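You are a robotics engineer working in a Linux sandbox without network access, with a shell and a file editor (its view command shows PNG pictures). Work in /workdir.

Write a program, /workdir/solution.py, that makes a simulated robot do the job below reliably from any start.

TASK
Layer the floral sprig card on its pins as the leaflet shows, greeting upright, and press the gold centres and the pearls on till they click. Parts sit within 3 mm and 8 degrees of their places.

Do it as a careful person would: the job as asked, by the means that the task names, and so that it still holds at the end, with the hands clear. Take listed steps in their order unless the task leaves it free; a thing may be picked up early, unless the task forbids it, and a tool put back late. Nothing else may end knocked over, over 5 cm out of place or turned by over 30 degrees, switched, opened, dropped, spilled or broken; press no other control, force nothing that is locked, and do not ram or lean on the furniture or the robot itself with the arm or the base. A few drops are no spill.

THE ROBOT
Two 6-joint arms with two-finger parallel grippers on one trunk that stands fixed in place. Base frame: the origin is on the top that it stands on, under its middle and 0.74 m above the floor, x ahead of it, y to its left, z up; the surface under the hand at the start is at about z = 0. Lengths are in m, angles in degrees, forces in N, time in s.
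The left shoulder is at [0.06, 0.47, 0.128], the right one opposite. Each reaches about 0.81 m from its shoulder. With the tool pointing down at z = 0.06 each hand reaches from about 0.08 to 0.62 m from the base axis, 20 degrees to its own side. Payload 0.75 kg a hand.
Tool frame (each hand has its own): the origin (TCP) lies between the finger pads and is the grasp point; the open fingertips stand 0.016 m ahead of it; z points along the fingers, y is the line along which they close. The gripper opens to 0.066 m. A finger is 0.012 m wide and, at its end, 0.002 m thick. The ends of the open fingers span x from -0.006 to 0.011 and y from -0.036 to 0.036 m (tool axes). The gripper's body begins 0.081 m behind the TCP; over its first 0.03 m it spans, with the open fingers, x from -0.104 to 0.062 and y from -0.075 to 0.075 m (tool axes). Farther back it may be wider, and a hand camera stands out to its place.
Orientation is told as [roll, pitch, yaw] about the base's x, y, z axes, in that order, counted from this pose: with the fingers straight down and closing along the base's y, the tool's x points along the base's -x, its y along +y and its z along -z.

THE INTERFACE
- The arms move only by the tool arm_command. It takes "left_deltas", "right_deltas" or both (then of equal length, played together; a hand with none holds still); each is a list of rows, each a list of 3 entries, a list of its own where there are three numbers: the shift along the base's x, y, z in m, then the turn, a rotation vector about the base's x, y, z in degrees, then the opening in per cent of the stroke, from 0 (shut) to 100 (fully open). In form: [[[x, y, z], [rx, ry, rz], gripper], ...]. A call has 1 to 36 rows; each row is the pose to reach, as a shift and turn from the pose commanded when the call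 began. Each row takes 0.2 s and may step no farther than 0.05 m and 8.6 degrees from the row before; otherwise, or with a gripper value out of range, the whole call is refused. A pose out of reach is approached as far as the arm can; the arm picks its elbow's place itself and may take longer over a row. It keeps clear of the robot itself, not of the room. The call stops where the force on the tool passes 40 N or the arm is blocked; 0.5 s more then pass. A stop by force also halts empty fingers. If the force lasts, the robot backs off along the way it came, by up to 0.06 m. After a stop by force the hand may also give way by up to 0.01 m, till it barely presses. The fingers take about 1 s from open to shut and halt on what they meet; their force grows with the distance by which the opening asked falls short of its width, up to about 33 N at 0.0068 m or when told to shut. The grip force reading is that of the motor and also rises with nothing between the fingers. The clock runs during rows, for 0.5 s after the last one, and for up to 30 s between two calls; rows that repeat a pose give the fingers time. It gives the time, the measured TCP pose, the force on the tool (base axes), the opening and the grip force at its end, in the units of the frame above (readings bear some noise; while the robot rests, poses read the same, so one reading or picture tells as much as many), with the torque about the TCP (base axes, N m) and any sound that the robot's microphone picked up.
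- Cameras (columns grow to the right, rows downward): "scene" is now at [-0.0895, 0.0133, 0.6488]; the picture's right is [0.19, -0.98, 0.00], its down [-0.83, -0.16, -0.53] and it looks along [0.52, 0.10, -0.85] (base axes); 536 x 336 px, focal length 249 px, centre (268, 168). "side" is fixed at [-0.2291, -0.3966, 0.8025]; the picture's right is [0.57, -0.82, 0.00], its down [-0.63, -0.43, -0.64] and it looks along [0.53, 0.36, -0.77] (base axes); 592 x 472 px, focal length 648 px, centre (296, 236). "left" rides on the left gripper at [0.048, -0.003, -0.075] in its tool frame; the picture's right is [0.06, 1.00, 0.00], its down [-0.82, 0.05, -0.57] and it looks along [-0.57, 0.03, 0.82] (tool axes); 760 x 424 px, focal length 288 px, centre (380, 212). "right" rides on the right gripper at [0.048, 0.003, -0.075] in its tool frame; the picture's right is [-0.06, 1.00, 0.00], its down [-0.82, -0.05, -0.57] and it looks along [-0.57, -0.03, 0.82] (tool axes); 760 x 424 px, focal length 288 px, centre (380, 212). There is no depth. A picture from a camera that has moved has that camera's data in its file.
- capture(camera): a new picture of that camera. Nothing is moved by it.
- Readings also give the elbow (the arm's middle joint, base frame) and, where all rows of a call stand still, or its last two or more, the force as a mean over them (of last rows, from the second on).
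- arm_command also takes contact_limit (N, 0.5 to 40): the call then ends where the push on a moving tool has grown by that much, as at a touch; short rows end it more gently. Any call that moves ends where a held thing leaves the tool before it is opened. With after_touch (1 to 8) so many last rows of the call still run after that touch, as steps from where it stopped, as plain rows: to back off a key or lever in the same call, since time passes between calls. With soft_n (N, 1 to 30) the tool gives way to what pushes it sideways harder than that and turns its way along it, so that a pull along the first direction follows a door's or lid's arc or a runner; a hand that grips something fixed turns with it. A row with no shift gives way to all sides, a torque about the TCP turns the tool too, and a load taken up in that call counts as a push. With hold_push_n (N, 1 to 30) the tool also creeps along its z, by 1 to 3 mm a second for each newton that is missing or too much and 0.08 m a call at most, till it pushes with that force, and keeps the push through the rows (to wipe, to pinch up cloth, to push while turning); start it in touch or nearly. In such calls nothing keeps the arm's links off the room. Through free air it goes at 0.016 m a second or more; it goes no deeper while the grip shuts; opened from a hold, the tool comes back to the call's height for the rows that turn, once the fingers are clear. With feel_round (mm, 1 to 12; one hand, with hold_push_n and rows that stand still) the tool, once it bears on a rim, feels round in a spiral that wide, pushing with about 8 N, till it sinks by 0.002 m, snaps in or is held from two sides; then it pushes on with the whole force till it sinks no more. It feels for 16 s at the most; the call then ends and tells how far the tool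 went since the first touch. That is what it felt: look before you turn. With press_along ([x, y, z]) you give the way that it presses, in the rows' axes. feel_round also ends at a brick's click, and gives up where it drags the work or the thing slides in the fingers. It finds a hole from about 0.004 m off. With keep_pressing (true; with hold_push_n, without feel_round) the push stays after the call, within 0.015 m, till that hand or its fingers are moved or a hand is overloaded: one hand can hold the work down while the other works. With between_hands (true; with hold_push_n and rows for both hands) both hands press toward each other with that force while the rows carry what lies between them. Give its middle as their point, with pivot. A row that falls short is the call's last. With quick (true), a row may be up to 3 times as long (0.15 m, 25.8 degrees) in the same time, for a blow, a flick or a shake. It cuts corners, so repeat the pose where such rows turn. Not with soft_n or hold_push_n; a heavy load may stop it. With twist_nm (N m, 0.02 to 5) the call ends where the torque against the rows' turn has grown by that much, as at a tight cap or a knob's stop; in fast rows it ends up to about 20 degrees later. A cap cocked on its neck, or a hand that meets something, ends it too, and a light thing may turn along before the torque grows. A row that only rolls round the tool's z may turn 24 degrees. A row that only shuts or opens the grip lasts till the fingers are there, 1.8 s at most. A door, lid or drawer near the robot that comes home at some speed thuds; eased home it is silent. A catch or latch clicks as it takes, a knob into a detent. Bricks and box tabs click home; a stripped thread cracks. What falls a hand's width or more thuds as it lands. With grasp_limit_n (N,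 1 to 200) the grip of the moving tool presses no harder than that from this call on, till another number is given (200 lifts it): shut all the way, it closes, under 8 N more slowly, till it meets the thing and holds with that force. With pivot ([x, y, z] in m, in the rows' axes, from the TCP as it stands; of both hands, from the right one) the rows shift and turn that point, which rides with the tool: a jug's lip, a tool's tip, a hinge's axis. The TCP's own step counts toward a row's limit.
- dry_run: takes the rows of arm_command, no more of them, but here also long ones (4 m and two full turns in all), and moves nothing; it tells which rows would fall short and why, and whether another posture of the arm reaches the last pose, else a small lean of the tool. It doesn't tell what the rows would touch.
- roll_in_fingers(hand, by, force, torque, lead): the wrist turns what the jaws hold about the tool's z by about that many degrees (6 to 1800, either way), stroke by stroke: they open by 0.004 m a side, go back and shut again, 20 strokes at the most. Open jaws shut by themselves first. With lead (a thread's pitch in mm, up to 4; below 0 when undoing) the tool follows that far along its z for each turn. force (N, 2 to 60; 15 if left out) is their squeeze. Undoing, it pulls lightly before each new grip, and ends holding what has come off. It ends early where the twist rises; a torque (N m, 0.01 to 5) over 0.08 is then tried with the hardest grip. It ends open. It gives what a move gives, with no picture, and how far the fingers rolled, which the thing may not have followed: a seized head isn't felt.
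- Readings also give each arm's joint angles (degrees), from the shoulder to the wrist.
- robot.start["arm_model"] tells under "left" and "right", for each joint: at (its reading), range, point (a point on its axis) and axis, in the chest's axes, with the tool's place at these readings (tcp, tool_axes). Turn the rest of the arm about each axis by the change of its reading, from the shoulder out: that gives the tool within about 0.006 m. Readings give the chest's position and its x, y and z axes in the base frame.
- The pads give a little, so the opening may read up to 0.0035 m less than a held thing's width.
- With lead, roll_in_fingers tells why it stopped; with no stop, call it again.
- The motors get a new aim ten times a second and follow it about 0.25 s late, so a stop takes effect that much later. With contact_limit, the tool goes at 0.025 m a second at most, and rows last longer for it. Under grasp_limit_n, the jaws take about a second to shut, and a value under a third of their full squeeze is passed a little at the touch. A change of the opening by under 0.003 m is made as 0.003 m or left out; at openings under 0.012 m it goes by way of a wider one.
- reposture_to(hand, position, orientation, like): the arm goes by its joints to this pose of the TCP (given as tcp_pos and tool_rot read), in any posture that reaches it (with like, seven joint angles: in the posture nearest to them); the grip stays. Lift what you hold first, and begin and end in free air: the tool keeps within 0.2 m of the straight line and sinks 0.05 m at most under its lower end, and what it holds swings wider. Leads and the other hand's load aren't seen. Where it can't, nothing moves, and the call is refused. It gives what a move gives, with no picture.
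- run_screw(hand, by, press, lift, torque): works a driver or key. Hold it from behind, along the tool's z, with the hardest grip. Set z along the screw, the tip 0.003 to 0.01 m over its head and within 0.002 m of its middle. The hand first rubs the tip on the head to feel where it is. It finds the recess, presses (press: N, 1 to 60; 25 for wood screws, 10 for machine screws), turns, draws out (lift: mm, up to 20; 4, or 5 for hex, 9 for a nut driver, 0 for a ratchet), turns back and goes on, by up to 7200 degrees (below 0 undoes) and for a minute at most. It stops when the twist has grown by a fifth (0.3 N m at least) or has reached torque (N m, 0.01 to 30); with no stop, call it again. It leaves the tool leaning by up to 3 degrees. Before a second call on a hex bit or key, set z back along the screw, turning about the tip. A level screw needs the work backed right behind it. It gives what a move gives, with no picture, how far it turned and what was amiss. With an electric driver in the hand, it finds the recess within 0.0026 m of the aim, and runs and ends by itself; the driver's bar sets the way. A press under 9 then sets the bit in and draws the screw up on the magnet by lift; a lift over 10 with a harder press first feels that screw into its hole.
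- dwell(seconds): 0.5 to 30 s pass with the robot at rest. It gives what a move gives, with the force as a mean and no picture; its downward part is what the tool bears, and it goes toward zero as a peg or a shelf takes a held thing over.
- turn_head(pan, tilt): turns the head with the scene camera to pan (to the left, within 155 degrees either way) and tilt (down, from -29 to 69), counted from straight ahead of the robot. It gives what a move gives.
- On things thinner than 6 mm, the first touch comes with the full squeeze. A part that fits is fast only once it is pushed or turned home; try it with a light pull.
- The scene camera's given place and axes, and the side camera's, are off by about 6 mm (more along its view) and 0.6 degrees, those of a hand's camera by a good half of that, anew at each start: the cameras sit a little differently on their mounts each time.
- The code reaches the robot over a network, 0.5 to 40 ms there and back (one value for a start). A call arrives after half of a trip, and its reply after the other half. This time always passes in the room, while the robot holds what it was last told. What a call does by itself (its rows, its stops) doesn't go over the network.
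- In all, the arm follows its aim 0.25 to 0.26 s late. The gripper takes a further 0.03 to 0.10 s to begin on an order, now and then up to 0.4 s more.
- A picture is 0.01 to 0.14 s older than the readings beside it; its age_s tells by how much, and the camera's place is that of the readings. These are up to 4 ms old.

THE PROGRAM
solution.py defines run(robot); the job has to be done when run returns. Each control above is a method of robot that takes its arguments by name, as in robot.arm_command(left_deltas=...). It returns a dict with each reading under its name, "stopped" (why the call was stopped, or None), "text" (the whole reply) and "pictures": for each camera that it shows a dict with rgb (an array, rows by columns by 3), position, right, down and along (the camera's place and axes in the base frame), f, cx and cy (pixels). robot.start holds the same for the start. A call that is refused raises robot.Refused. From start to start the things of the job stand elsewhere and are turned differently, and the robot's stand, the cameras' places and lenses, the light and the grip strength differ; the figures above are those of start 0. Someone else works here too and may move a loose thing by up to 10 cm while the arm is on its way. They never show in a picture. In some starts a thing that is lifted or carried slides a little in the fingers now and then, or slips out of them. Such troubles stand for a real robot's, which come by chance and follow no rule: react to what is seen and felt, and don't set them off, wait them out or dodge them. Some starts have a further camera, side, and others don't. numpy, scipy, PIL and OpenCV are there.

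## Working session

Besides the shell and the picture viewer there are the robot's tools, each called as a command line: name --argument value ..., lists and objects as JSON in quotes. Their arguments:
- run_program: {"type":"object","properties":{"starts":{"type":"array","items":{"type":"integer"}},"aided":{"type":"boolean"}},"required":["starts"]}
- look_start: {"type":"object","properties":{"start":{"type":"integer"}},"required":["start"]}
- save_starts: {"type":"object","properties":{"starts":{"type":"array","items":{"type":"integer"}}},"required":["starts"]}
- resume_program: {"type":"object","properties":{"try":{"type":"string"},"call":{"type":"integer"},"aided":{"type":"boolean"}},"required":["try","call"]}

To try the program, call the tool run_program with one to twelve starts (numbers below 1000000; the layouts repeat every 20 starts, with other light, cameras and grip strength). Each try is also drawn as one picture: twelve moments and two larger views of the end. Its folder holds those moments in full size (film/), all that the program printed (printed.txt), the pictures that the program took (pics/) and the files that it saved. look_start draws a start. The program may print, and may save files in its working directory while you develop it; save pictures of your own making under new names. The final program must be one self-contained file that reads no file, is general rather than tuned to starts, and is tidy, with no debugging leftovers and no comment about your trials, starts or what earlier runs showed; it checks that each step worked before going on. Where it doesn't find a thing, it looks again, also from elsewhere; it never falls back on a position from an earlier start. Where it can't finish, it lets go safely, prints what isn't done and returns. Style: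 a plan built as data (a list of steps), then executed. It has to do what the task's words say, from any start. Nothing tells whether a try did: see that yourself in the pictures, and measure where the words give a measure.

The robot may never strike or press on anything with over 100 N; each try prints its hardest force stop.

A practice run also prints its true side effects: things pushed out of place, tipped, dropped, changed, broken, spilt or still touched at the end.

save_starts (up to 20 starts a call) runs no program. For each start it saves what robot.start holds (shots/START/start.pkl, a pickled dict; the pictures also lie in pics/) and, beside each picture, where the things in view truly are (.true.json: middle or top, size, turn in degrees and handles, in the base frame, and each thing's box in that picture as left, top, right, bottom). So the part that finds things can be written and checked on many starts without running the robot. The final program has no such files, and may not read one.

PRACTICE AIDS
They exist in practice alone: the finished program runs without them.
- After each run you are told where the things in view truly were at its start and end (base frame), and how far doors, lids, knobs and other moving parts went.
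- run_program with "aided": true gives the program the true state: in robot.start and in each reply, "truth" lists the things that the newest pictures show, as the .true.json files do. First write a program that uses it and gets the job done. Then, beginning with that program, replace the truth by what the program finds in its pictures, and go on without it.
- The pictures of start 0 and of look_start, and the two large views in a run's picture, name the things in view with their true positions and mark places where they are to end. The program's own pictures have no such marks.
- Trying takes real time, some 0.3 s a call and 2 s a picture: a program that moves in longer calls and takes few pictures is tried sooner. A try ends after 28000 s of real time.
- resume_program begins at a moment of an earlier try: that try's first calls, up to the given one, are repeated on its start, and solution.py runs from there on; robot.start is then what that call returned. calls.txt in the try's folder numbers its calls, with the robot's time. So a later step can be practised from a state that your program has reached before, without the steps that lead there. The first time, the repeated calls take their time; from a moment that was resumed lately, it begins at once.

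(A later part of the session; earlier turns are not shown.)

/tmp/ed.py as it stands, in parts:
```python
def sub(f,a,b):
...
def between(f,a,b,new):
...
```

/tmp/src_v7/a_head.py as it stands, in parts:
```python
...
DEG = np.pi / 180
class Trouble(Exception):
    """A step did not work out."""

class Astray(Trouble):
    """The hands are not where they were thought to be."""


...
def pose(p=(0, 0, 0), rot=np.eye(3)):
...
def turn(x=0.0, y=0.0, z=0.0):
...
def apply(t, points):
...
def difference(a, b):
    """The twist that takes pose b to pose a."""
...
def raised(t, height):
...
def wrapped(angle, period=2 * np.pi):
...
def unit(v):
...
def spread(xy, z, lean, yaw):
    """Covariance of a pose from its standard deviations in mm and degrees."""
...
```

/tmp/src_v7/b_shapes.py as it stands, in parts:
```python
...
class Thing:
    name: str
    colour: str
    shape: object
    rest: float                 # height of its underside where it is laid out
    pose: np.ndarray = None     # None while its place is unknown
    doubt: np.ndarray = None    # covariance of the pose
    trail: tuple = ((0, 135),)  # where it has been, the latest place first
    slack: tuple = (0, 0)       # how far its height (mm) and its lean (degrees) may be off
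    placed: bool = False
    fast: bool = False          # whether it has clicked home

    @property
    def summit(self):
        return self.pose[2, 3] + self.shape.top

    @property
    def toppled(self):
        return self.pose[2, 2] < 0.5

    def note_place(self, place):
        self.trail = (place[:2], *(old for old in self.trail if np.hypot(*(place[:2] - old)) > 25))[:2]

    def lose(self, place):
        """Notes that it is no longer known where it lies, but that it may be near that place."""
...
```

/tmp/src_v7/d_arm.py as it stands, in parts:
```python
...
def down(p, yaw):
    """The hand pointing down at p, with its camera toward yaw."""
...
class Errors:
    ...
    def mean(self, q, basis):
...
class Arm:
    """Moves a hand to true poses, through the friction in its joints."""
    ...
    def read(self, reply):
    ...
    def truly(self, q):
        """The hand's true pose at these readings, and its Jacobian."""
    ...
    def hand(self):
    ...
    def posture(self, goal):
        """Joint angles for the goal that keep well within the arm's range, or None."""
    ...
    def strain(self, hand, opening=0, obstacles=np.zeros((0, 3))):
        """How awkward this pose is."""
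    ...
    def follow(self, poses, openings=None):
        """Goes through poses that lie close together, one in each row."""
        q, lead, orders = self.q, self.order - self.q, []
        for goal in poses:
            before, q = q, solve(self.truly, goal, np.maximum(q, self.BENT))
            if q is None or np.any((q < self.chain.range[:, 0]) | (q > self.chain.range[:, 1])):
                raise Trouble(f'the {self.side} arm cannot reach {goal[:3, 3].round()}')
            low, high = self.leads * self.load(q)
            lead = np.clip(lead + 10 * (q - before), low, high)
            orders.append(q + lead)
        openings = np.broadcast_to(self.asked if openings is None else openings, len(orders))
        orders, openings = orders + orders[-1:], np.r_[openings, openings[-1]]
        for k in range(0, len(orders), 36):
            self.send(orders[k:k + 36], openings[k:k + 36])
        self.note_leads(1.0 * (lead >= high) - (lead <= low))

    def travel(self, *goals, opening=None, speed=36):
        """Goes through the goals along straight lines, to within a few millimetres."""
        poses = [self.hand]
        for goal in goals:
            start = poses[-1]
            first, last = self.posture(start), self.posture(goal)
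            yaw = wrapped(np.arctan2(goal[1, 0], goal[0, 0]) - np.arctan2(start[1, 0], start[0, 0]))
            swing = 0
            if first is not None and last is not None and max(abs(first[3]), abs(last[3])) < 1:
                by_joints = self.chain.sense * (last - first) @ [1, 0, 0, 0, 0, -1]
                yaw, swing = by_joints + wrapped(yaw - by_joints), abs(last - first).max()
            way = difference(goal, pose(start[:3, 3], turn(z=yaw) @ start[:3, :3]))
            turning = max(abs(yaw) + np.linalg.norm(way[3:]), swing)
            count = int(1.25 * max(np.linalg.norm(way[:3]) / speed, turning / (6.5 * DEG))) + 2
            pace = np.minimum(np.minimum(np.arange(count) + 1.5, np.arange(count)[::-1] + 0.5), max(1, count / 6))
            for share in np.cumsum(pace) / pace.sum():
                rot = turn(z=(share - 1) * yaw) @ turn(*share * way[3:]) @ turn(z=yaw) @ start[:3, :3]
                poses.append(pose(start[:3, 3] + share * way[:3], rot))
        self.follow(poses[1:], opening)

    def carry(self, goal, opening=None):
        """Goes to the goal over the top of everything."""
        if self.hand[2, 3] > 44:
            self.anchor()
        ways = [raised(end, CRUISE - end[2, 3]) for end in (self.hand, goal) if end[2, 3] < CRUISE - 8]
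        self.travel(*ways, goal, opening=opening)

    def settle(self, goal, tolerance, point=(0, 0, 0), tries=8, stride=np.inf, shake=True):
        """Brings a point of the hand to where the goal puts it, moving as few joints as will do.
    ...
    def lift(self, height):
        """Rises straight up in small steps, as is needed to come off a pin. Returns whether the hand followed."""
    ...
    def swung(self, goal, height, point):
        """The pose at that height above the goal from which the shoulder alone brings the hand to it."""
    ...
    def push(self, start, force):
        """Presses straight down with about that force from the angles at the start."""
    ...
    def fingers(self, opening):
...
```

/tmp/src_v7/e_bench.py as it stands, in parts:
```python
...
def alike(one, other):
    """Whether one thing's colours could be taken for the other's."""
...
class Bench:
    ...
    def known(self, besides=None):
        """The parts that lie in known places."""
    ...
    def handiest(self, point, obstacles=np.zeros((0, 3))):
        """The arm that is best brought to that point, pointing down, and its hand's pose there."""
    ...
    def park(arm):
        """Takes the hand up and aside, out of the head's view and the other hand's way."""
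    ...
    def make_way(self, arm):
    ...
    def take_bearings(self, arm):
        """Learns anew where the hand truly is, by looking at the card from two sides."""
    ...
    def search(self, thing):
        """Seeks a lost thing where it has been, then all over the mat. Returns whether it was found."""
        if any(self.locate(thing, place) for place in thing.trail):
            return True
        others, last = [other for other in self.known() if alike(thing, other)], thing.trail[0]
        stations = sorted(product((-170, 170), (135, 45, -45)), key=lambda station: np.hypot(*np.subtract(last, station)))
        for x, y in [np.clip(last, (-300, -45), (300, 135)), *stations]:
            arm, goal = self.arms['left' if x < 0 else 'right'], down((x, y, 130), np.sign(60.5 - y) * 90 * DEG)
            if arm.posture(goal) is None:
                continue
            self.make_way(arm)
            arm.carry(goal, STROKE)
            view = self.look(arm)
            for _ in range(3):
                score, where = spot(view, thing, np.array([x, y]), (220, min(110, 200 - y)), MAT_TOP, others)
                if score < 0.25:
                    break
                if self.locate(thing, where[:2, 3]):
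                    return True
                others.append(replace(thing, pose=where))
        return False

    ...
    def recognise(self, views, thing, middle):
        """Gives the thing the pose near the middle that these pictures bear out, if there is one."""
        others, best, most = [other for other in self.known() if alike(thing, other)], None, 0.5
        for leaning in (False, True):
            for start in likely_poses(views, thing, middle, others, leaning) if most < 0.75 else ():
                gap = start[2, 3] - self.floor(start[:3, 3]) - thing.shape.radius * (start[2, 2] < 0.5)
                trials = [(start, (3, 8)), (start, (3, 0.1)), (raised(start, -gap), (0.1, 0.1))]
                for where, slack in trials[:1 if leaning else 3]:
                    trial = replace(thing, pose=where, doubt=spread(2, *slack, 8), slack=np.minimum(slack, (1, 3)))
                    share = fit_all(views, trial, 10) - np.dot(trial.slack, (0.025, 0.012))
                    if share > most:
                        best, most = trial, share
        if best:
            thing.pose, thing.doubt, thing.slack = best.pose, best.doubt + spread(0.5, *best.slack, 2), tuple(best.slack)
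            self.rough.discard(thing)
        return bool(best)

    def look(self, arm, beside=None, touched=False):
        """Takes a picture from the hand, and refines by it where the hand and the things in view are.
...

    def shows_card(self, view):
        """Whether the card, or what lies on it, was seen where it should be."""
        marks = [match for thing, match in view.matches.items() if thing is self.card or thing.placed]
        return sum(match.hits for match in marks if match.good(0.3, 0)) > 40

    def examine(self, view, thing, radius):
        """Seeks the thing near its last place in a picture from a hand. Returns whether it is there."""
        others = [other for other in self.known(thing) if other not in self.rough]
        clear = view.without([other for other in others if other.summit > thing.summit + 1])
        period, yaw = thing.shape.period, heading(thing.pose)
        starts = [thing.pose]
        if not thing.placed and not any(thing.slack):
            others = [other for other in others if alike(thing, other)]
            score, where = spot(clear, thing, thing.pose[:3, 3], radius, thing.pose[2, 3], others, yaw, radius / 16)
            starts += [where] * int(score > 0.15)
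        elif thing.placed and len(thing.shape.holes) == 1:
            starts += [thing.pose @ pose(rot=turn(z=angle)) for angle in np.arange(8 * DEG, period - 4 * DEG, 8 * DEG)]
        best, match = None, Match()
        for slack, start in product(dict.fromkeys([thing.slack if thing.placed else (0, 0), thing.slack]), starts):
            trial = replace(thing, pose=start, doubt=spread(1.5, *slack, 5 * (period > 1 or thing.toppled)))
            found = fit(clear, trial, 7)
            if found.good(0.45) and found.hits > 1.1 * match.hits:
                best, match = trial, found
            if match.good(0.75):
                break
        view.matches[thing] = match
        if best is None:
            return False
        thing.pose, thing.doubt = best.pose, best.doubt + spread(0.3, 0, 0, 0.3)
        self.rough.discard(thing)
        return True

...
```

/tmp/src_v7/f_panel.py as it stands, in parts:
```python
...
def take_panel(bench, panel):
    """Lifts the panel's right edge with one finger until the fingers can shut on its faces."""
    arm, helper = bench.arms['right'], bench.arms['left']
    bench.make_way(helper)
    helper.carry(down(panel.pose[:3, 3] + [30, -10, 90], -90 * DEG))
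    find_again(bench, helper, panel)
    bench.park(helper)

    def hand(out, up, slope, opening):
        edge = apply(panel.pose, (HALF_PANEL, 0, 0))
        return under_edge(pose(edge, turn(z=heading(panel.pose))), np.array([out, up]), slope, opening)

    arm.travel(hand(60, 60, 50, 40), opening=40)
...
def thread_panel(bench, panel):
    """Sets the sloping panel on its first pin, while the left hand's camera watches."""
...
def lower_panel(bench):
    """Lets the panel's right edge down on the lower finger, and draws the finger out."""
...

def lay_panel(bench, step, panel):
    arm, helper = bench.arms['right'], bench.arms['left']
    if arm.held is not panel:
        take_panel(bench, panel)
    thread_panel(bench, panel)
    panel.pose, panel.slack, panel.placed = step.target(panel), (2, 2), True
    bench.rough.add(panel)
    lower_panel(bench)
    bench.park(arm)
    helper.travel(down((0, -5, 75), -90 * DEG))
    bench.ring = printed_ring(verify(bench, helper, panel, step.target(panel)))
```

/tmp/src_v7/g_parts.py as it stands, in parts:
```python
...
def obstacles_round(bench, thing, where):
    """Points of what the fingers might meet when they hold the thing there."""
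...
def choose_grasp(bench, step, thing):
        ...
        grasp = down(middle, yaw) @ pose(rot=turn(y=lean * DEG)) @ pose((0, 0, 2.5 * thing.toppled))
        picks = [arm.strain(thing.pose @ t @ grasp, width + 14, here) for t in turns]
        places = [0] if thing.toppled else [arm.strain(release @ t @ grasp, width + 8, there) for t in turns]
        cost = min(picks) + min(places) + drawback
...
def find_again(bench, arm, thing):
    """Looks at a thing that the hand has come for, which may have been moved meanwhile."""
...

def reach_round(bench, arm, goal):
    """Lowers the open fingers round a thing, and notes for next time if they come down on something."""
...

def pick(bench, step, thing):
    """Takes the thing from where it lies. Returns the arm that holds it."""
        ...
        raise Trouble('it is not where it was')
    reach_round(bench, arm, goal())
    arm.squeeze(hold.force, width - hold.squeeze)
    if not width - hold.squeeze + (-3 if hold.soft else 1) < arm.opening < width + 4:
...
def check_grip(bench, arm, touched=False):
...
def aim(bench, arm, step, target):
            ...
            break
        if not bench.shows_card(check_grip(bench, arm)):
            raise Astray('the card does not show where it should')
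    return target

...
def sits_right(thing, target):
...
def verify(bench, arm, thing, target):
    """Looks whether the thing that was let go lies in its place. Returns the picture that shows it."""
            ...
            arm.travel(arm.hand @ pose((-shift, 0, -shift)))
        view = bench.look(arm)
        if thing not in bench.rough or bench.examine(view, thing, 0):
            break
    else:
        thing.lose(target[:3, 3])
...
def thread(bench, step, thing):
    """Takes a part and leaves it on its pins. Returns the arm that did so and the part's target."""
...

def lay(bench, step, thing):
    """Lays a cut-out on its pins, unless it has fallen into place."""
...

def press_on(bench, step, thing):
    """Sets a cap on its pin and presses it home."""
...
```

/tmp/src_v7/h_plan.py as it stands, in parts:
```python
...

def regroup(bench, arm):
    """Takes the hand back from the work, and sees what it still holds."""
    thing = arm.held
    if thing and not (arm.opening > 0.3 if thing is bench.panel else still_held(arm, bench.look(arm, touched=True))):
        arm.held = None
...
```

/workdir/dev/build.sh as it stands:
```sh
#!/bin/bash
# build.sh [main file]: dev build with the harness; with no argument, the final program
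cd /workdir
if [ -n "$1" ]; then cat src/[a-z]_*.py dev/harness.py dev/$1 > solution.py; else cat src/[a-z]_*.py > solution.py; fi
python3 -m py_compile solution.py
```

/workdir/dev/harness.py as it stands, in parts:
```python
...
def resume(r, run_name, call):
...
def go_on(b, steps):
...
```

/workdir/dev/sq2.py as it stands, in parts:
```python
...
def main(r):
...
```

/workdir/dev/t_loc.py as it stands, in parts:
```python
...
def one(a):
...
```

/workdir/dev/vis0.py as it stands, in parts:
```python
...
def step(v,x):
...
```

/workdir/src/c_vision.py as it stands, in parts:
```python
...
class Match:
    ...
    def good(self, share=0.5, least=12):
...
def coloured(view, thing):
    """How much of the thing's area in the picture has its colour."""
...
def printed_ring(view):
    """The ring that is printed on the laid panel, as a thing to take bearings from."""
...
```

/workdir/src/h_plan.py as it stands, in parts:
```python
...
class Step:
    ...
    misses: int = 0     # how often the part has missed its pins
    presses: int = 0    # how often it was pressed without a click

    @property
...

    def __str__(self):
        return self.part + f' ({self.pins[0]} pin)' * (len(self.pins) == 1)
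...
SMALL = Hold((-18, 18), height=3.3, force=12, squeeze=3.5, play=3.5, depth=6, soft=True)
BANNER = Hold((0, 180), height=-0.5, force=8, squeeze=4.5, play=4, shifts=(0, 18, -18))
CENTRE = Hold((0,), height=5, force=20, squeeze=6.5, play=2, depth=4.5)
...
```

```bash
cd /workdir; cat > /tmp/e2.py <<'E'
exec(open('/tmp/ed.py').read())
sub('src/a_head.py','''class Astray(Trouble):''','''class OutOfReach(Trouble):
    """The way of a hand leaves its arm's reach."""


class Astray(Trouble):''')
sub('src/b_shapes.py',"trail: tuple = ((0, 135),)  # where","trail: tuple = ()           # where")
sub('src/b_shapes.py','''    def note_place(self, place):''','''    @property
    def middle(self):
        return apply(self.pose, (0, 0, self.shape.top / 2))

    def note_place(self, place):''')
sub('src/d_arm.py',"raise Trouble(f'the {self.side} arm cannot reach","raise OutOfReach(f'the {self.side} arm cannot reach")
between('src/d_arm.py','    def travel(self','    def carry(self','''    def line(self, start, goal, speed):
        """Poses along the straight line to the goal, with the hand turned the way that its joints allow."""
        first, last = self.posture(start), self.posture(goal)
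        yaw, swing = wrapped(np.arctan2(goal[1, 0], goal[0, 0]) - np.arctan2(start[1, 0], start[0, 0])), 0
        if first is not None and last is not None and max(abs(first[3]), abs(last[3])) < 1:
            by_joints = self.chain.sense * (last - first) @ [1, 0, 0, 0, 0, -1]
            yaw, swing = by_joints + wrapped(yaw - by_joints), abs(last - first).max()
        way = difference(goal, pose(start[:3, 3], turn(z=yaw) @ start[:3, :3]))
        turning = max(abs(yaw) + np.linalg.norm(way[3:]), swing)
        count = int(1.25 * max(np.linalg.norm(way[:3]) / speed, turning / (6.5 * DEG))) + 2
        pace = np.minimum(np.minimum(np.arange(count) + 1.5, np.arange(count)[::-1] + 0.5), max(1, count / 6))
        return [pose(start[:3, 3] + share * way[:3], turn(z=(share - 1) * yaw) @ turn(*share * way[3:]) @ turn(z=yaw) @ start[:3, :3])
                for share in np.cumsum(pace) / pace.sum()]

    def arc(self, start, goal, speed):
        """Poses along the joints' shortest way to the goal, lifted where that would dip."""
        first, last = self.posture(start), self.posture(goal)
        if first is None or last is None:
            return self.line(start, goal, speed)
        poses = [self.truly(q)[0] for q in np.linspace(first, last, int(abs(last - first).sum() / (4.5 * DEG)) + 3)[1:]]
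        return [raised(hand, max(0, min(start[2, 3], goal[2, 3]) - hand[2, 3])) for hand in poses]

    def travel(self, *goals, opening=None, speed=36):
        """Goes through the goals, along straight lines if it can, to within a few millimetres."""
        legs = list(zip((self.hand, *goals), goals))
        try:
            self.follow([hand for leg in legs for hand in self.line(*leg, speed)], opening)
        except OutOfReach:
            self.follow([hand for leg in legs for hand in self.arc(*leg, speed)], opening)

''')
sub('src/e_bench.py',"others, last = [other for other in self.known() if alike(thing, other)], thing.trail[0]","others, last = [other for other in self.known() if alike(thing, other)], (*thing.trail, (0, 135))[0]")
sub('src/e_bench.py','''                    if share > most:
''','''                    twins = [other.middle - trial.middle for other in others if other.shape is thing.shape]
                    apart = all(np.hypot(*twin[:2]) > 9 for twin in twins)
                    if share > most and apart and np.mean([coloured(view, trial) for view in views]) > 0.3:
''')
# parts
sub('src/g_parts.py','''        picks = [arm.strain(thing.pose @ t @ grasp, width + 14, here) for t in turns]
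''','''        hands = [thing.pose @ t @ grasp for t in turns]
        picks = [arm.strain(hand, width + 14, here) + 2 * step.tried(hand) for hand in hands]
''')
between('src/g_parts.py','def reach_round','def pick(','''def reach_round(arm, goal):
    """Lowers the open fingers round a thing, unless they come down on something."""
    nearest = np.inf
    for attempt in range(4):
        if arm.settle(goal, (0.9, 1, 2, 2), tries=1):
            return
        nearest = min(nearest, np.linalg.norm((arm.hand - goal)[:3, 3]))
        if attempt and nearest > 4:
            arm.leads = arm.sure_leads = Arm.LEADS      # what a blocked arm learns is wrong
            raise Trouble('something is in the way')


''')
sub('src/g_parts.py',"    reach_round(bench, arm, goal())\n","    step.grasps += (goal(),)\n    reach_round(arm, goal())\n")
between('src/g_parts.py','def lay(bench','def press_on(','''def point_at(bench, thing, spot):
    """Sets the shut fingers of the handier arm 3 mm above a spot on the thing. Returns the arm."""
    arm, goal = bench.handiest(spot, obstacles_round(bench, thing, pose(spot)))
    bench.make_way(arm)
    arm.carry(raised(goal, 12), 30)
    if not bench.shows_card(bench.look(arm)):
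        raise Astray('the card does not show where it should')
    arm.fingers(0)
    arm.settle(arm.swung(goal, 3, np.zeros(3)), (0.8, 1.5, 2, 10))
    return arm


def draw_back(arm):
    arm.push(arm.q, 0)
    arm.lift(6)
    arm.travel(raised(arm.hand, 20), opening=60)


def hangs(step, thing):
    """Whether a part with several holes is on its pins, and has yet to be helped down them."""
    holes, pins = (apply(where, thing.shape.holes)[:, :2] for where in (thing.pose, step.target(thing)))
    return thing.placed and len(pins) > 1 and step.presses < 2 and cKDTree(pins).query(holes)[0].max() < 6


def ease_down(bench, step, thing):
    """Nudges a part down beside the highest of its holes. Returns the arm that did so."""
    holes = apply(thing.pose, thing.shape.holes)
    second, first = holes[np.argsort(holes[:, 2])[-2:]]
    spot = np.r_[(first + 16 * unit(second - first))[:2], step.top + thing.shape.top]
    arm = point_at(bench, thing, spot)
    step.presses += 1
    low = raised(arm.hand, step.seat + thing.shape.top + 2.5 - arm.hand[2, 3])
    arm.settle(low, (2, 1.5, 3, 5), stride=3.5, shake=False)
    draw_back(arm)
    thing.pose, thing.doubt = step.target(thing), spread(0.5, *thing.slack, 1)
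    return arm


def lay(bench, step, thing):
    """Lays a cut-out on its pins, unless it has fallen into place."""
    if sits_right(thing, step.target(thing)) and not thing.shape.printed:
        thing.placed = True
    elif hangs(step, thing):
        verify(bench, ease_down(bench, step, thing), thing, step.target(thing))
    else:
        arm, target = thread(bench, step, thing)
        verify(bench, arm, thing, target)


def press_home(bench, step, thing):
    """Presses ever harder on a cap with the shut fingers, till it clicks."""
    top = apply(step.target(thing), (0, 0, thing.shape.top))
    arm = point_at(bench, thing, top)
    arm.clicked = False
    arm.swing(top[2] - 1 - arm.hand[2, 3], np.zeros(3))
    start = arm.q
    for force in (8, 16, 22, 27, 32):
        if not arm.clicked:
            with suppress(Trouble):
                arm.push(start, force)
    thing.fast, felt = arm.clicked, arm.hand[2, 3] > top[2] - 2.5
    draw_back(arm)
    if not thing.fast:
        step.presses += 1
        if not felt or step.presses % 3 == 0:
            thing.lose(top)
        raise Trouble('it did not click')


''')
between('src/f_panel.py','def lay_panel(','','''def lay_panel(bench, step, panel):
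    helper = bench.arms['left']
    if hangs(step, panel):
        ease_down(bench, step, panel)
    else:
        if bench.arms['right'].held is not panel:
            take_panel(bench, panel)
        thread_panel(bench, panel)
        panel.pose, panel.slack, panel.placed = step.target(panel), (2, 2), True
        bench.rough.add(panel)
        lower_panel(bench)
    bench.park(bench.arms['right'])
    helper.carry(down((0, -5, 75), -90 * DEG))
    bench.ring = printed_ring(verify(bench, helper, panel, step.target(panel)))
''')
sub('src/f_panel.py','''    find_again(bench, helper, panel)
''','''    panel.placed = False
    find_again(bench, helper, panel)
''')
sub('src/h_plan.py','''    presses: int = 0    # how often it was pressed without a click
''','''    presses: int = 0    # how often it was pressed in vain
    grasps: tuple = ()  # the hand's poses in which it has been grasped
''')
sub('src/h_plan.py','''    def __str__(self):''','''    def tried(self, hand):
        """How many of the earlier grasps were much like this one."""
        return sum(np.linalg.norm((hand - old)[:3, 3]) < 6 and abs(hand[:3, 1] @ old[:3, 1]) > 0.96 for old in self.grasps)

    def __str__(self):''')
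sub('src/h_plan.py',"shifts=(0, 18, -18)","shifts=(0, 10, -10)")
E
python3 /tmp/e2.py; python3 dev/lint.py; python3 dev/t_loc.py 030
```

```text
undefined self in top
unused globals set()
unused attrs set()
unknown attrs set()
lines 1955 long []
37 82 small pink [143. -40.] was False now False best 0.25 n 32  | ([146.0, -42.0, 25.0], 0.0, 0) cpu 31
37 84 small pink [  0 135] was False now False best 0.00 n 32  | ([146.0, -42.0, 25.0], 0.0, 0) cpu 30
37 87 small pink [145. -44.] was False now False best 0.46 n 32  | ([146.0, -42.0, 25.0], 0.0, 0) cpu 36
37 95 small pink [143. -40.] was False now False best 0.24 n 32  | ([146.0, -42.0, 25.0], 0.0, 0) cpu 35
37 97 small pink [  0 135] was False now False best 0.00 n 32  | ([146.0, -42.0, 25.0], 0.0, 0) cpu 29
37 100 small pink [146. -44.] was False now False best 0.48 n 32  | ([146.0, -42.0, 25.0], 0.0, 0) cpu 29
38 129 centre 3 [  0 135] was False now False best 0.28 n 32  | ([81.0, 179.0, 16.0], 39.0, 0) cpu 10
38 134 centre 3 [ 83. 176.] was True now True best 1.00 n 24 [ 81.1 179.8   8.9] tilt 0 yaw 3 | ([81.0, 179.0, 16.0], 39.0, 0) cpu 6
39 135 centre 3 [ 82. 126.] was False now False best 0.04 n 32  | ([127.0, 98.0, 16.0], 194.0, 0) cpu 11
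39 137 centre 3 [  0 135] was False now False best 0.39 n 32  | ([2.0, 20.0, 36.0], 137.0, 0) cpu 11
39 140 centre 3 [127.  98.] was True now True best 1.00 n 24 [126.9  98.2   9. ] tilt 0 yaw 3 | ([127.0, 98.0, 16.0], 194.0, 0) cpu 8
40 56 large pink [214.  50.] was True now True best 0.90 n 24 [215.7  47.4  20.8] tilt 0 yaw -1 | ([217.0, 47.0, 26.0], -1.0, 0) cpu 8
42 146 pearl 2 [225. 178.] was False now False best 0.29 n 32  | ([250.0, 89.0, 15.0], 98.0, 0) cpu 9
42 148 pearl 2 [  0 135] was True now False best 0.62 n 32  | ([250.0, 89.0, 15.0], 98.0, 0) cpu 10
44 141 pearl 2 [101. 139.] was False now False best 0.33 n 32  | ([33.0, 99.0, 15.0], -80.0, 0) cpu 14
44 143 pearl 2 [  0 135] was True now False best 0.58 n 32  | ([33.0, 99.0, 15.0], -80.0, 0) cpu 13
44 146 pearl 2 [ 22. 153.] was False now False best 0.56 n 32  | ([32.0, 100.0, 15.0], -80.0, 0) cpu 13
44 148 pearl 2 [101. 139.] was False now False best 0.19 n 32  | ([32.0, 100.0, 15.0], -80.0, 0) cpu 12
44 151 pearl 2 [299. 138.] was True now False best 0.79 n 32  | ([32.0, 100.0, 15.0], -80.0, 0) cpu 14
44 154 pearl 2 [299. 137.] was True now False best 0.75 n 32  | ([32.0, 100.0, 15.0], -80.0, 0) cpu 14
44 157 pearl 2 [292. 137.] was True now False best 0.78 n 32  | ([32.0, 100.0, 15.0], -80.0, 0) cpu 13
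45 145 centre 3 [-50. 105.] was True now True best 1.00 n 24 [-49.3 105.1   8.9] tilt 0 yaw 2 | ([-49.0, 105.0, 16.0], 2.0, 0) cpu 9
45 158 centre 3 [130.  15.] was True now True best 1.00 n 24 [129.   12.7   9. ] tilt 0 yaw -0 | ([130.0, 12.0, 16.0], 2.0, 0) cpu 9
45 187 banner [170.   5.] was True now True best 0.80 n 12 [171.2   4.9   9. ] tilt 0 yaw 0 | ([171.0, 4.0, 12.0], 180.0, 0) cpu 1
47 145 pearl 2 [163. 180.] was True now False best 1.00 n 32  | ([129.0, 170.0, 15.0], 250.0, 0) cpu 15
47 151 pearl 2 [110. 125.] was True now True best 0.98 n 24 [110.3 128.5  14.6] tilt 83 yaw -126 | ([107.0, 124.0, 15.0], -39.0, 90) cpu 8
```

```bash
cd /workdir; cat > dev/res.sh <<'E'
#!/bin/bash
# res.sh RUN CALL [number of steps]
cd /workdir; echo "def main(r):
    b, steps = resume(r, '$1', $2); go_on(b, steps[:${3:-99}])" > dev/res.py; dev/build.sh res.py
E
chmod +x dev/res.sh; dev/res.sh 030_start48 71 2
```

```text
(no output)
```

resume_program --try "030_start48" --call 71 --aided true

```text
start 48: the program ran to its end; ended at 156 s after 31 calls; force stops 0; side effects: none; picture: runs/036_start48/film.png
truly, at the start (base frame, m): inked panel middle [0.148, 0.22, 0.024], turned -90.0 degrees; sprig stem middle [0.275, 0.223, 0.023], turned -90.0 degrees; leaf pair middle [0.293, -0.305, 0.022], turned -90.0 degrees; large pink blossom middle [0.205, -0.227, 0.026], turned -90.0 degrees; small pink blossom middle [0.117, -0.156, 0.025], turned -90.0 degrees; leaf pair middle [0.205, -0.305, 0.022], turned -90.0 degrees; large orange blossom middle [0.117, -0.227, 0.026], turned -90.0 degrees; small orange blossom middle [0.293, -0.156, 0.025], turned -90.0 degrees; leaf pair middle [0.117, -0.305, 0.022], turned -90.0 degrees; large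 yellow blossom middle [0.293, -0.227, 0.026], turned -90.0 degrees; small yellow blossom middle [0.205, -0.156, 0.025], turned -90.0 degrees; greeting banner middle [0.316, -0.01, 0.025], turned -90.0 degrees; gold flower centre middle [0.26, 0.09, 0.016], turned -90.0 degrees; gold flower centre middle [0.314, 0.077, 0.016], turned -137.0 degrees; gold flower centre middle [0.326, -0.098, 0.016], turned 10.0 degrees; white pearl middle [0.334, -0.05, 0.015], turned 33.0 degrees
truly, at the end (base frame, m): inked panel middle [0.158, -0.009, 0.027], turned -90.0 degrees; sprig stem middle [0.275, 0.223, 0.023], turned -90.0 degrees; leaf pair middle [0.293, -0.305, 0.022], turned -90.0 degrees; large pink blossom middle [0.205, -0.227, 0.026], turned -90.0 degrees; small pink blossom middle [0.117, -0.156, 0.025], turned -90.0 degrees; leaf pair middle [0.205, -0.305, 0.022], turned -90.0 degrees; large orange blossom middle [0.117, -0.227, 0.026], turned -90.0 degrees; small orange blossom middle [0.293, -0.156, 0.025], turned -90.0 degrees; leaf pair middle [0.117, -0.305, 0.022], turned -90.0 degrees; large yellow blossom middle [0.293, -0.227, 0.026], turned -90.0 degrees; small yellow blossom middle [0.205, -0.156, 0.025], turned -90.0 degrees; greeting banner middle [0.316, -0.01, 0.025], turned -90.0 degrees; gold flower centre middle [0.26, 0.09, 0.016], turned -90.0 degrees; gold flower centre middle [0.314, 0.077, 0.016], turned -138.0 degrees; gold flower centre middle [0.326, -0.098, 0.016], turned 10.0 degrees; white pearl middle [0.334, -0.05, 0.015], turned 33.0 degrees
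panel: the card does not show where it should
panel: the card does not show where it should
panel: the card does not show where it should
panel: the card does not show where it should
panel: the card does not show where it should
panel: the card does not show where it should
panel: the card does not show where it should
panel: the card does not show where it should
panel: the card does not show where it should
panel: the card does not show where it should
panel: the card does not show where it should
panel: the card does not show where it should
panel: the card does not show where it should
panel: the card does not show where it should
panel: the card does not show where it should
Traceback (most recent call last):
  File "solution.py", line 2082, in run
    try: main(r)
         ~~~~^^^
  File "solution.py", line 2088, in main
    b, steps = resume(r, '030_start48', 71); go_on(b, steps[:2])
                                             ~~~~~^^^^^^^^^^^^^^
  File "solution.py", line 2078, in go_on
    for s in steps: carry_out(b, s)
                    ~~~~~~~~~^^^^^^
  File "solution.py", line 2042, in carry_out
    checkpoint(b); _carry_out(b, step); t = step.thing
                   ~~~~~~~~~~^^^^^^^^^
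  File "solution.py", line 1931, in carry_out
    raise Trouble(f'{step} failed {attempt + 1} times')
<run_path>.Trouble: panel failed 15 times

calls 102 pics 15 real 39 cpu 3
```

```bash
cd /workdir; cat > /tmp/e3.py <<'E'
exec(open('/tmp/ed.py').read())
sub('src/a_head.py','''class Astray(Trouble):
    """The hands are not where they were thought to be."""


''','')
between('src/e_bench.py','    def shows_card(','    def examine(','''    def check_bearings(self, arm, view):
        """Makes sure that the card, or what lies on it, was seen where it should be."""
        marks = [match for thing, match in view.matches.items() if thing is self.card or thing.placed]
        if sum(match.hits for match in marks if match.good(0.3, 0)) <= 40:
            self.take_bearings(arm)
            raise Trouble('the card does not show where it should')

''')
sub('src/g_parts.py','''        if not bench.shows_card(check_grip(bench, arm)):
            raise Astray('the card does not show where it should')
''','''        bench.check_bearings(arm, check_grip(bench, arm))
''')
sub('src/g_parts.py','''    if not bench.shows_card(bench.look(arm)):
        raise Astray('the card does not show where it should')
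    arm.fingers(0)''','''    view = bench.look(arm)
    if thing is not bench.panel:        # which hides the card
        bench.check_bearings(arm, view)
    arm.fingers(0)''')
sub('src/h_plan.py','''                    regroup(bench, arm)
                    if isinstance(trouble, Astray) and arm.held:
                        bench.take_bearings(arm)
''','''                    regroup(bench, arm)
''')
E
python3 /tmp/e3.py; python3 dev/lint.py; dev/res.sh 030_start48 71 2
```

```text
undefined self in top
unused globals set()
unused attrs set()
unknown attrs set()
lines 1951 long []
```

resume_program --try "030_start48" --call 71 --aided true

```text
start 48: the program ran to its end; ended at 178 s after 51 calls; force stops 0; side effects: none; picture: runs/037_start48/film.png
truly, at the start (base frame, m): inked panel middle [0.148, 0.22, 0.024], turned -90.0 degrees; sprig stem middle [0.275, 0.223, 0.023], turned -90.0 degrees; leaf pair middle [0.293, -0.305, 0.022], turned -90.0 degrees; large pink blossom middle [0.205, -0.227, 0.026], turned -90.0 degrees; small pink blossom middle [0.117, -0.156, 0.025], turned -90.0 degrees; leaf pair middle [0.205, -0.305, 0.022], turned -90.0 degrees; large orange blossom middle [0.117, -0.227, 0.026], turned -90.0 degrees; small orange blossom middle [0.293, -0.156, 0.025], turned -90.0 degrees; leaf pair middle [0.117, -0.305, 0.022], turned -90.0 degrees; large yellow blossom middle [0.293, -0.227, 0.026], turned -90.0 degrees; small yellow blossom middle [0.205, -0.156, 0.025], turned -90.0 degrees; greeting banner middle [0.316, -0.01, 0.025], turned -90.0 degrees; gold flower centre middle [0.26, 0.09, 0.016], turned -90.0 degrees; gold flower centre middle [0.314, 0.077, 0.016], turned -137.0 degrees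; gold flower centre middle [0.326, -0.098, 0.016], turned 10.0 degrees; white pearl middle [0.334, -0.05, 0.015], turned 33.0 degrees
truly, at the end (base frame, m): inked panel middle [0.157, -0.01, 0.015], turned -90.0 degrees; sprig stem middle [0.158, -0.009, 0.018], turned -90.0 degrees; leaf pair middle [0.293, -0.305, 0.022], turned -90.0 degrees; large pink blossom middle [0.205, -0.227, 0.026], turned -90.0 degrees; small pink blossom middle [0.117, -0.156, 0.025], turned -90.0 degrees; leaf pair middle [0.205, -0.305, 0.022], turned -90.0 degrees; large orange blossom middle [0.117, -0.227, 0.026], turned -90.0 degrees; small orange blossom middle [0.293, -0.156, 0.025], turned -90.0 degrees; leaf pair middle [0.117, -0.305, 0.022], turned -90.0 degrees; large yellow blossom middle [0.293, -0.227, 0.026], turned -90.0 degrees; small yellow blossom middle [0.205, -0.156, 0.025], turned -90.0 degrees; greeting banner middle [0.316, -0.01, 0.025], turned -90.0 degrees; gold flower centre middle [0.227, 0.168, 0.016], turned -106.0 degrees; white pearl middle [0.334, -0.05, 0.015], turned 33.0 degrees; white pearl middle [0.337, -0.146, 0.015], turned 28.0 degrees; card leaflet middle [0.494, -0.026, 0.133], turned -88.0 degrees
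calls 122 pics 11 real 74 cpu 2
```

```bash
cd /workdir; head -20 runs/037_start48/log.txt | cut -c1-220; ls runs/037_start48/film
```

```text
map {'card': [-0.0, 0.0], 'mat': [0.0, 50.0], 'panel': [-1.0, 5.0], 'banner': [-1.0, 154.0], 'large pink': [215.0, 45.0], 'large orange': [216.0, -44.0], 'large yellow': [216.0, 135.0], 'small pink': [145.0, -41.0], 'sma
CHECKPOINT 71 step 0 clock 116.5
  look 0 call 73 l at [ 43. -22.  49.] innov [ 0.53 -0.3   0.83] hits 103 / 186
  settle True xy [1.1 0.1 0.4] z [-7.9  2.8 -0.5] rot [-0.  -0.9  0.1] F [15.  2. -3.]
  settle True xy [0.  0.4 1.1 0.6 0.5 0.4 0.6 1.  0.5] z [-22.2 -20.6 -15.9 -12.   -8.8  -5.8  -3.6   1.6   0.5] rot [ 0.2 -1.5 -0. ] F [21.  2. -3.]
  push 0 [ 41.8  -22.54  18.76] [-0.2 -0.   0.1] [-4.02 -0.91 -2.5 ] False
  settle True xy [0.  0.5 0.5 1. ] z [6.  5.1 3.2 2. ] rot [-0.1 -0.2  0. ] F [ 4.  1. -6.]
  look 1 call 91 l at [-0. -4. 75.] innov [ 0.1  -0.05 -0.07] hits 120 / 152
   examine panel True 81 81 moved [ 0.3 -0.2 -0.5] to [ 0.3 -0.2 13.8] [-0.1  0.1 -0.1]
PLACED panel [ 0.3 -0.2 -0.5] -0.1 truth [([0.0, 0.0, 15.0], 0.0, 0, [0.014, 0.016])]
CHECKPOINT 91 step 1 clock 141.2
 grasp stem left at [-229.8  137.3   21. ] yaw 180 lean 0 width 14.2
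  look 2 call 93 l at [-228.  137.   54.] innov [-0.49 -0.13 -1.26] hits 381 / 440
   examine stem True 170 183 moved [-0.  0. -0.] to [-229.9  137.4   21. ] [-0.   0.   0.1]
  look 3 call 96 l at [-228.  137.   26.] innov [ 0.34 -0.39  0.06] hits 216 / 229
  settle True xy [1.9 0.3] z [-6.6 -0.7] rot [ 0.3 -0.9  0.5] F [1. 2. 3.]
  squeezed (7, 9.664170738907846) opening 13.9 pinch 8.1
  settle True xy [0.  1.  0.6] z [8.  4.9 1.8] rot [-0.2  0.3  0.1] F [ 5.  2. -6.]
  look 4 call 103 l at [-231.  135.   47.] innov [-0.08 -0.18 -0.14] hits 220 / 234 grip [-0.51  0.13 -0.31] is [-230.3   135.54   47.1 ] [ 0.4 -0.6 -0. ] 198 210
  look 5 call 105 l at [ 1. 19. 42.] innov [-0.29  0.03 -0.67] hits 366 / 402 grip [-0.55  0.13 -0.14] is [ 1.79 19.49 42.47] [-0.8 -0.1 -0.2] 199 211
00_117s.png
01_123s.png
02_123s.png
03_130s.png
04_137s.png
05_147s.png
06_147s.png
07_155s.png
08_164s.png
09_173s.png
10_173s.png
11_178s.png
```

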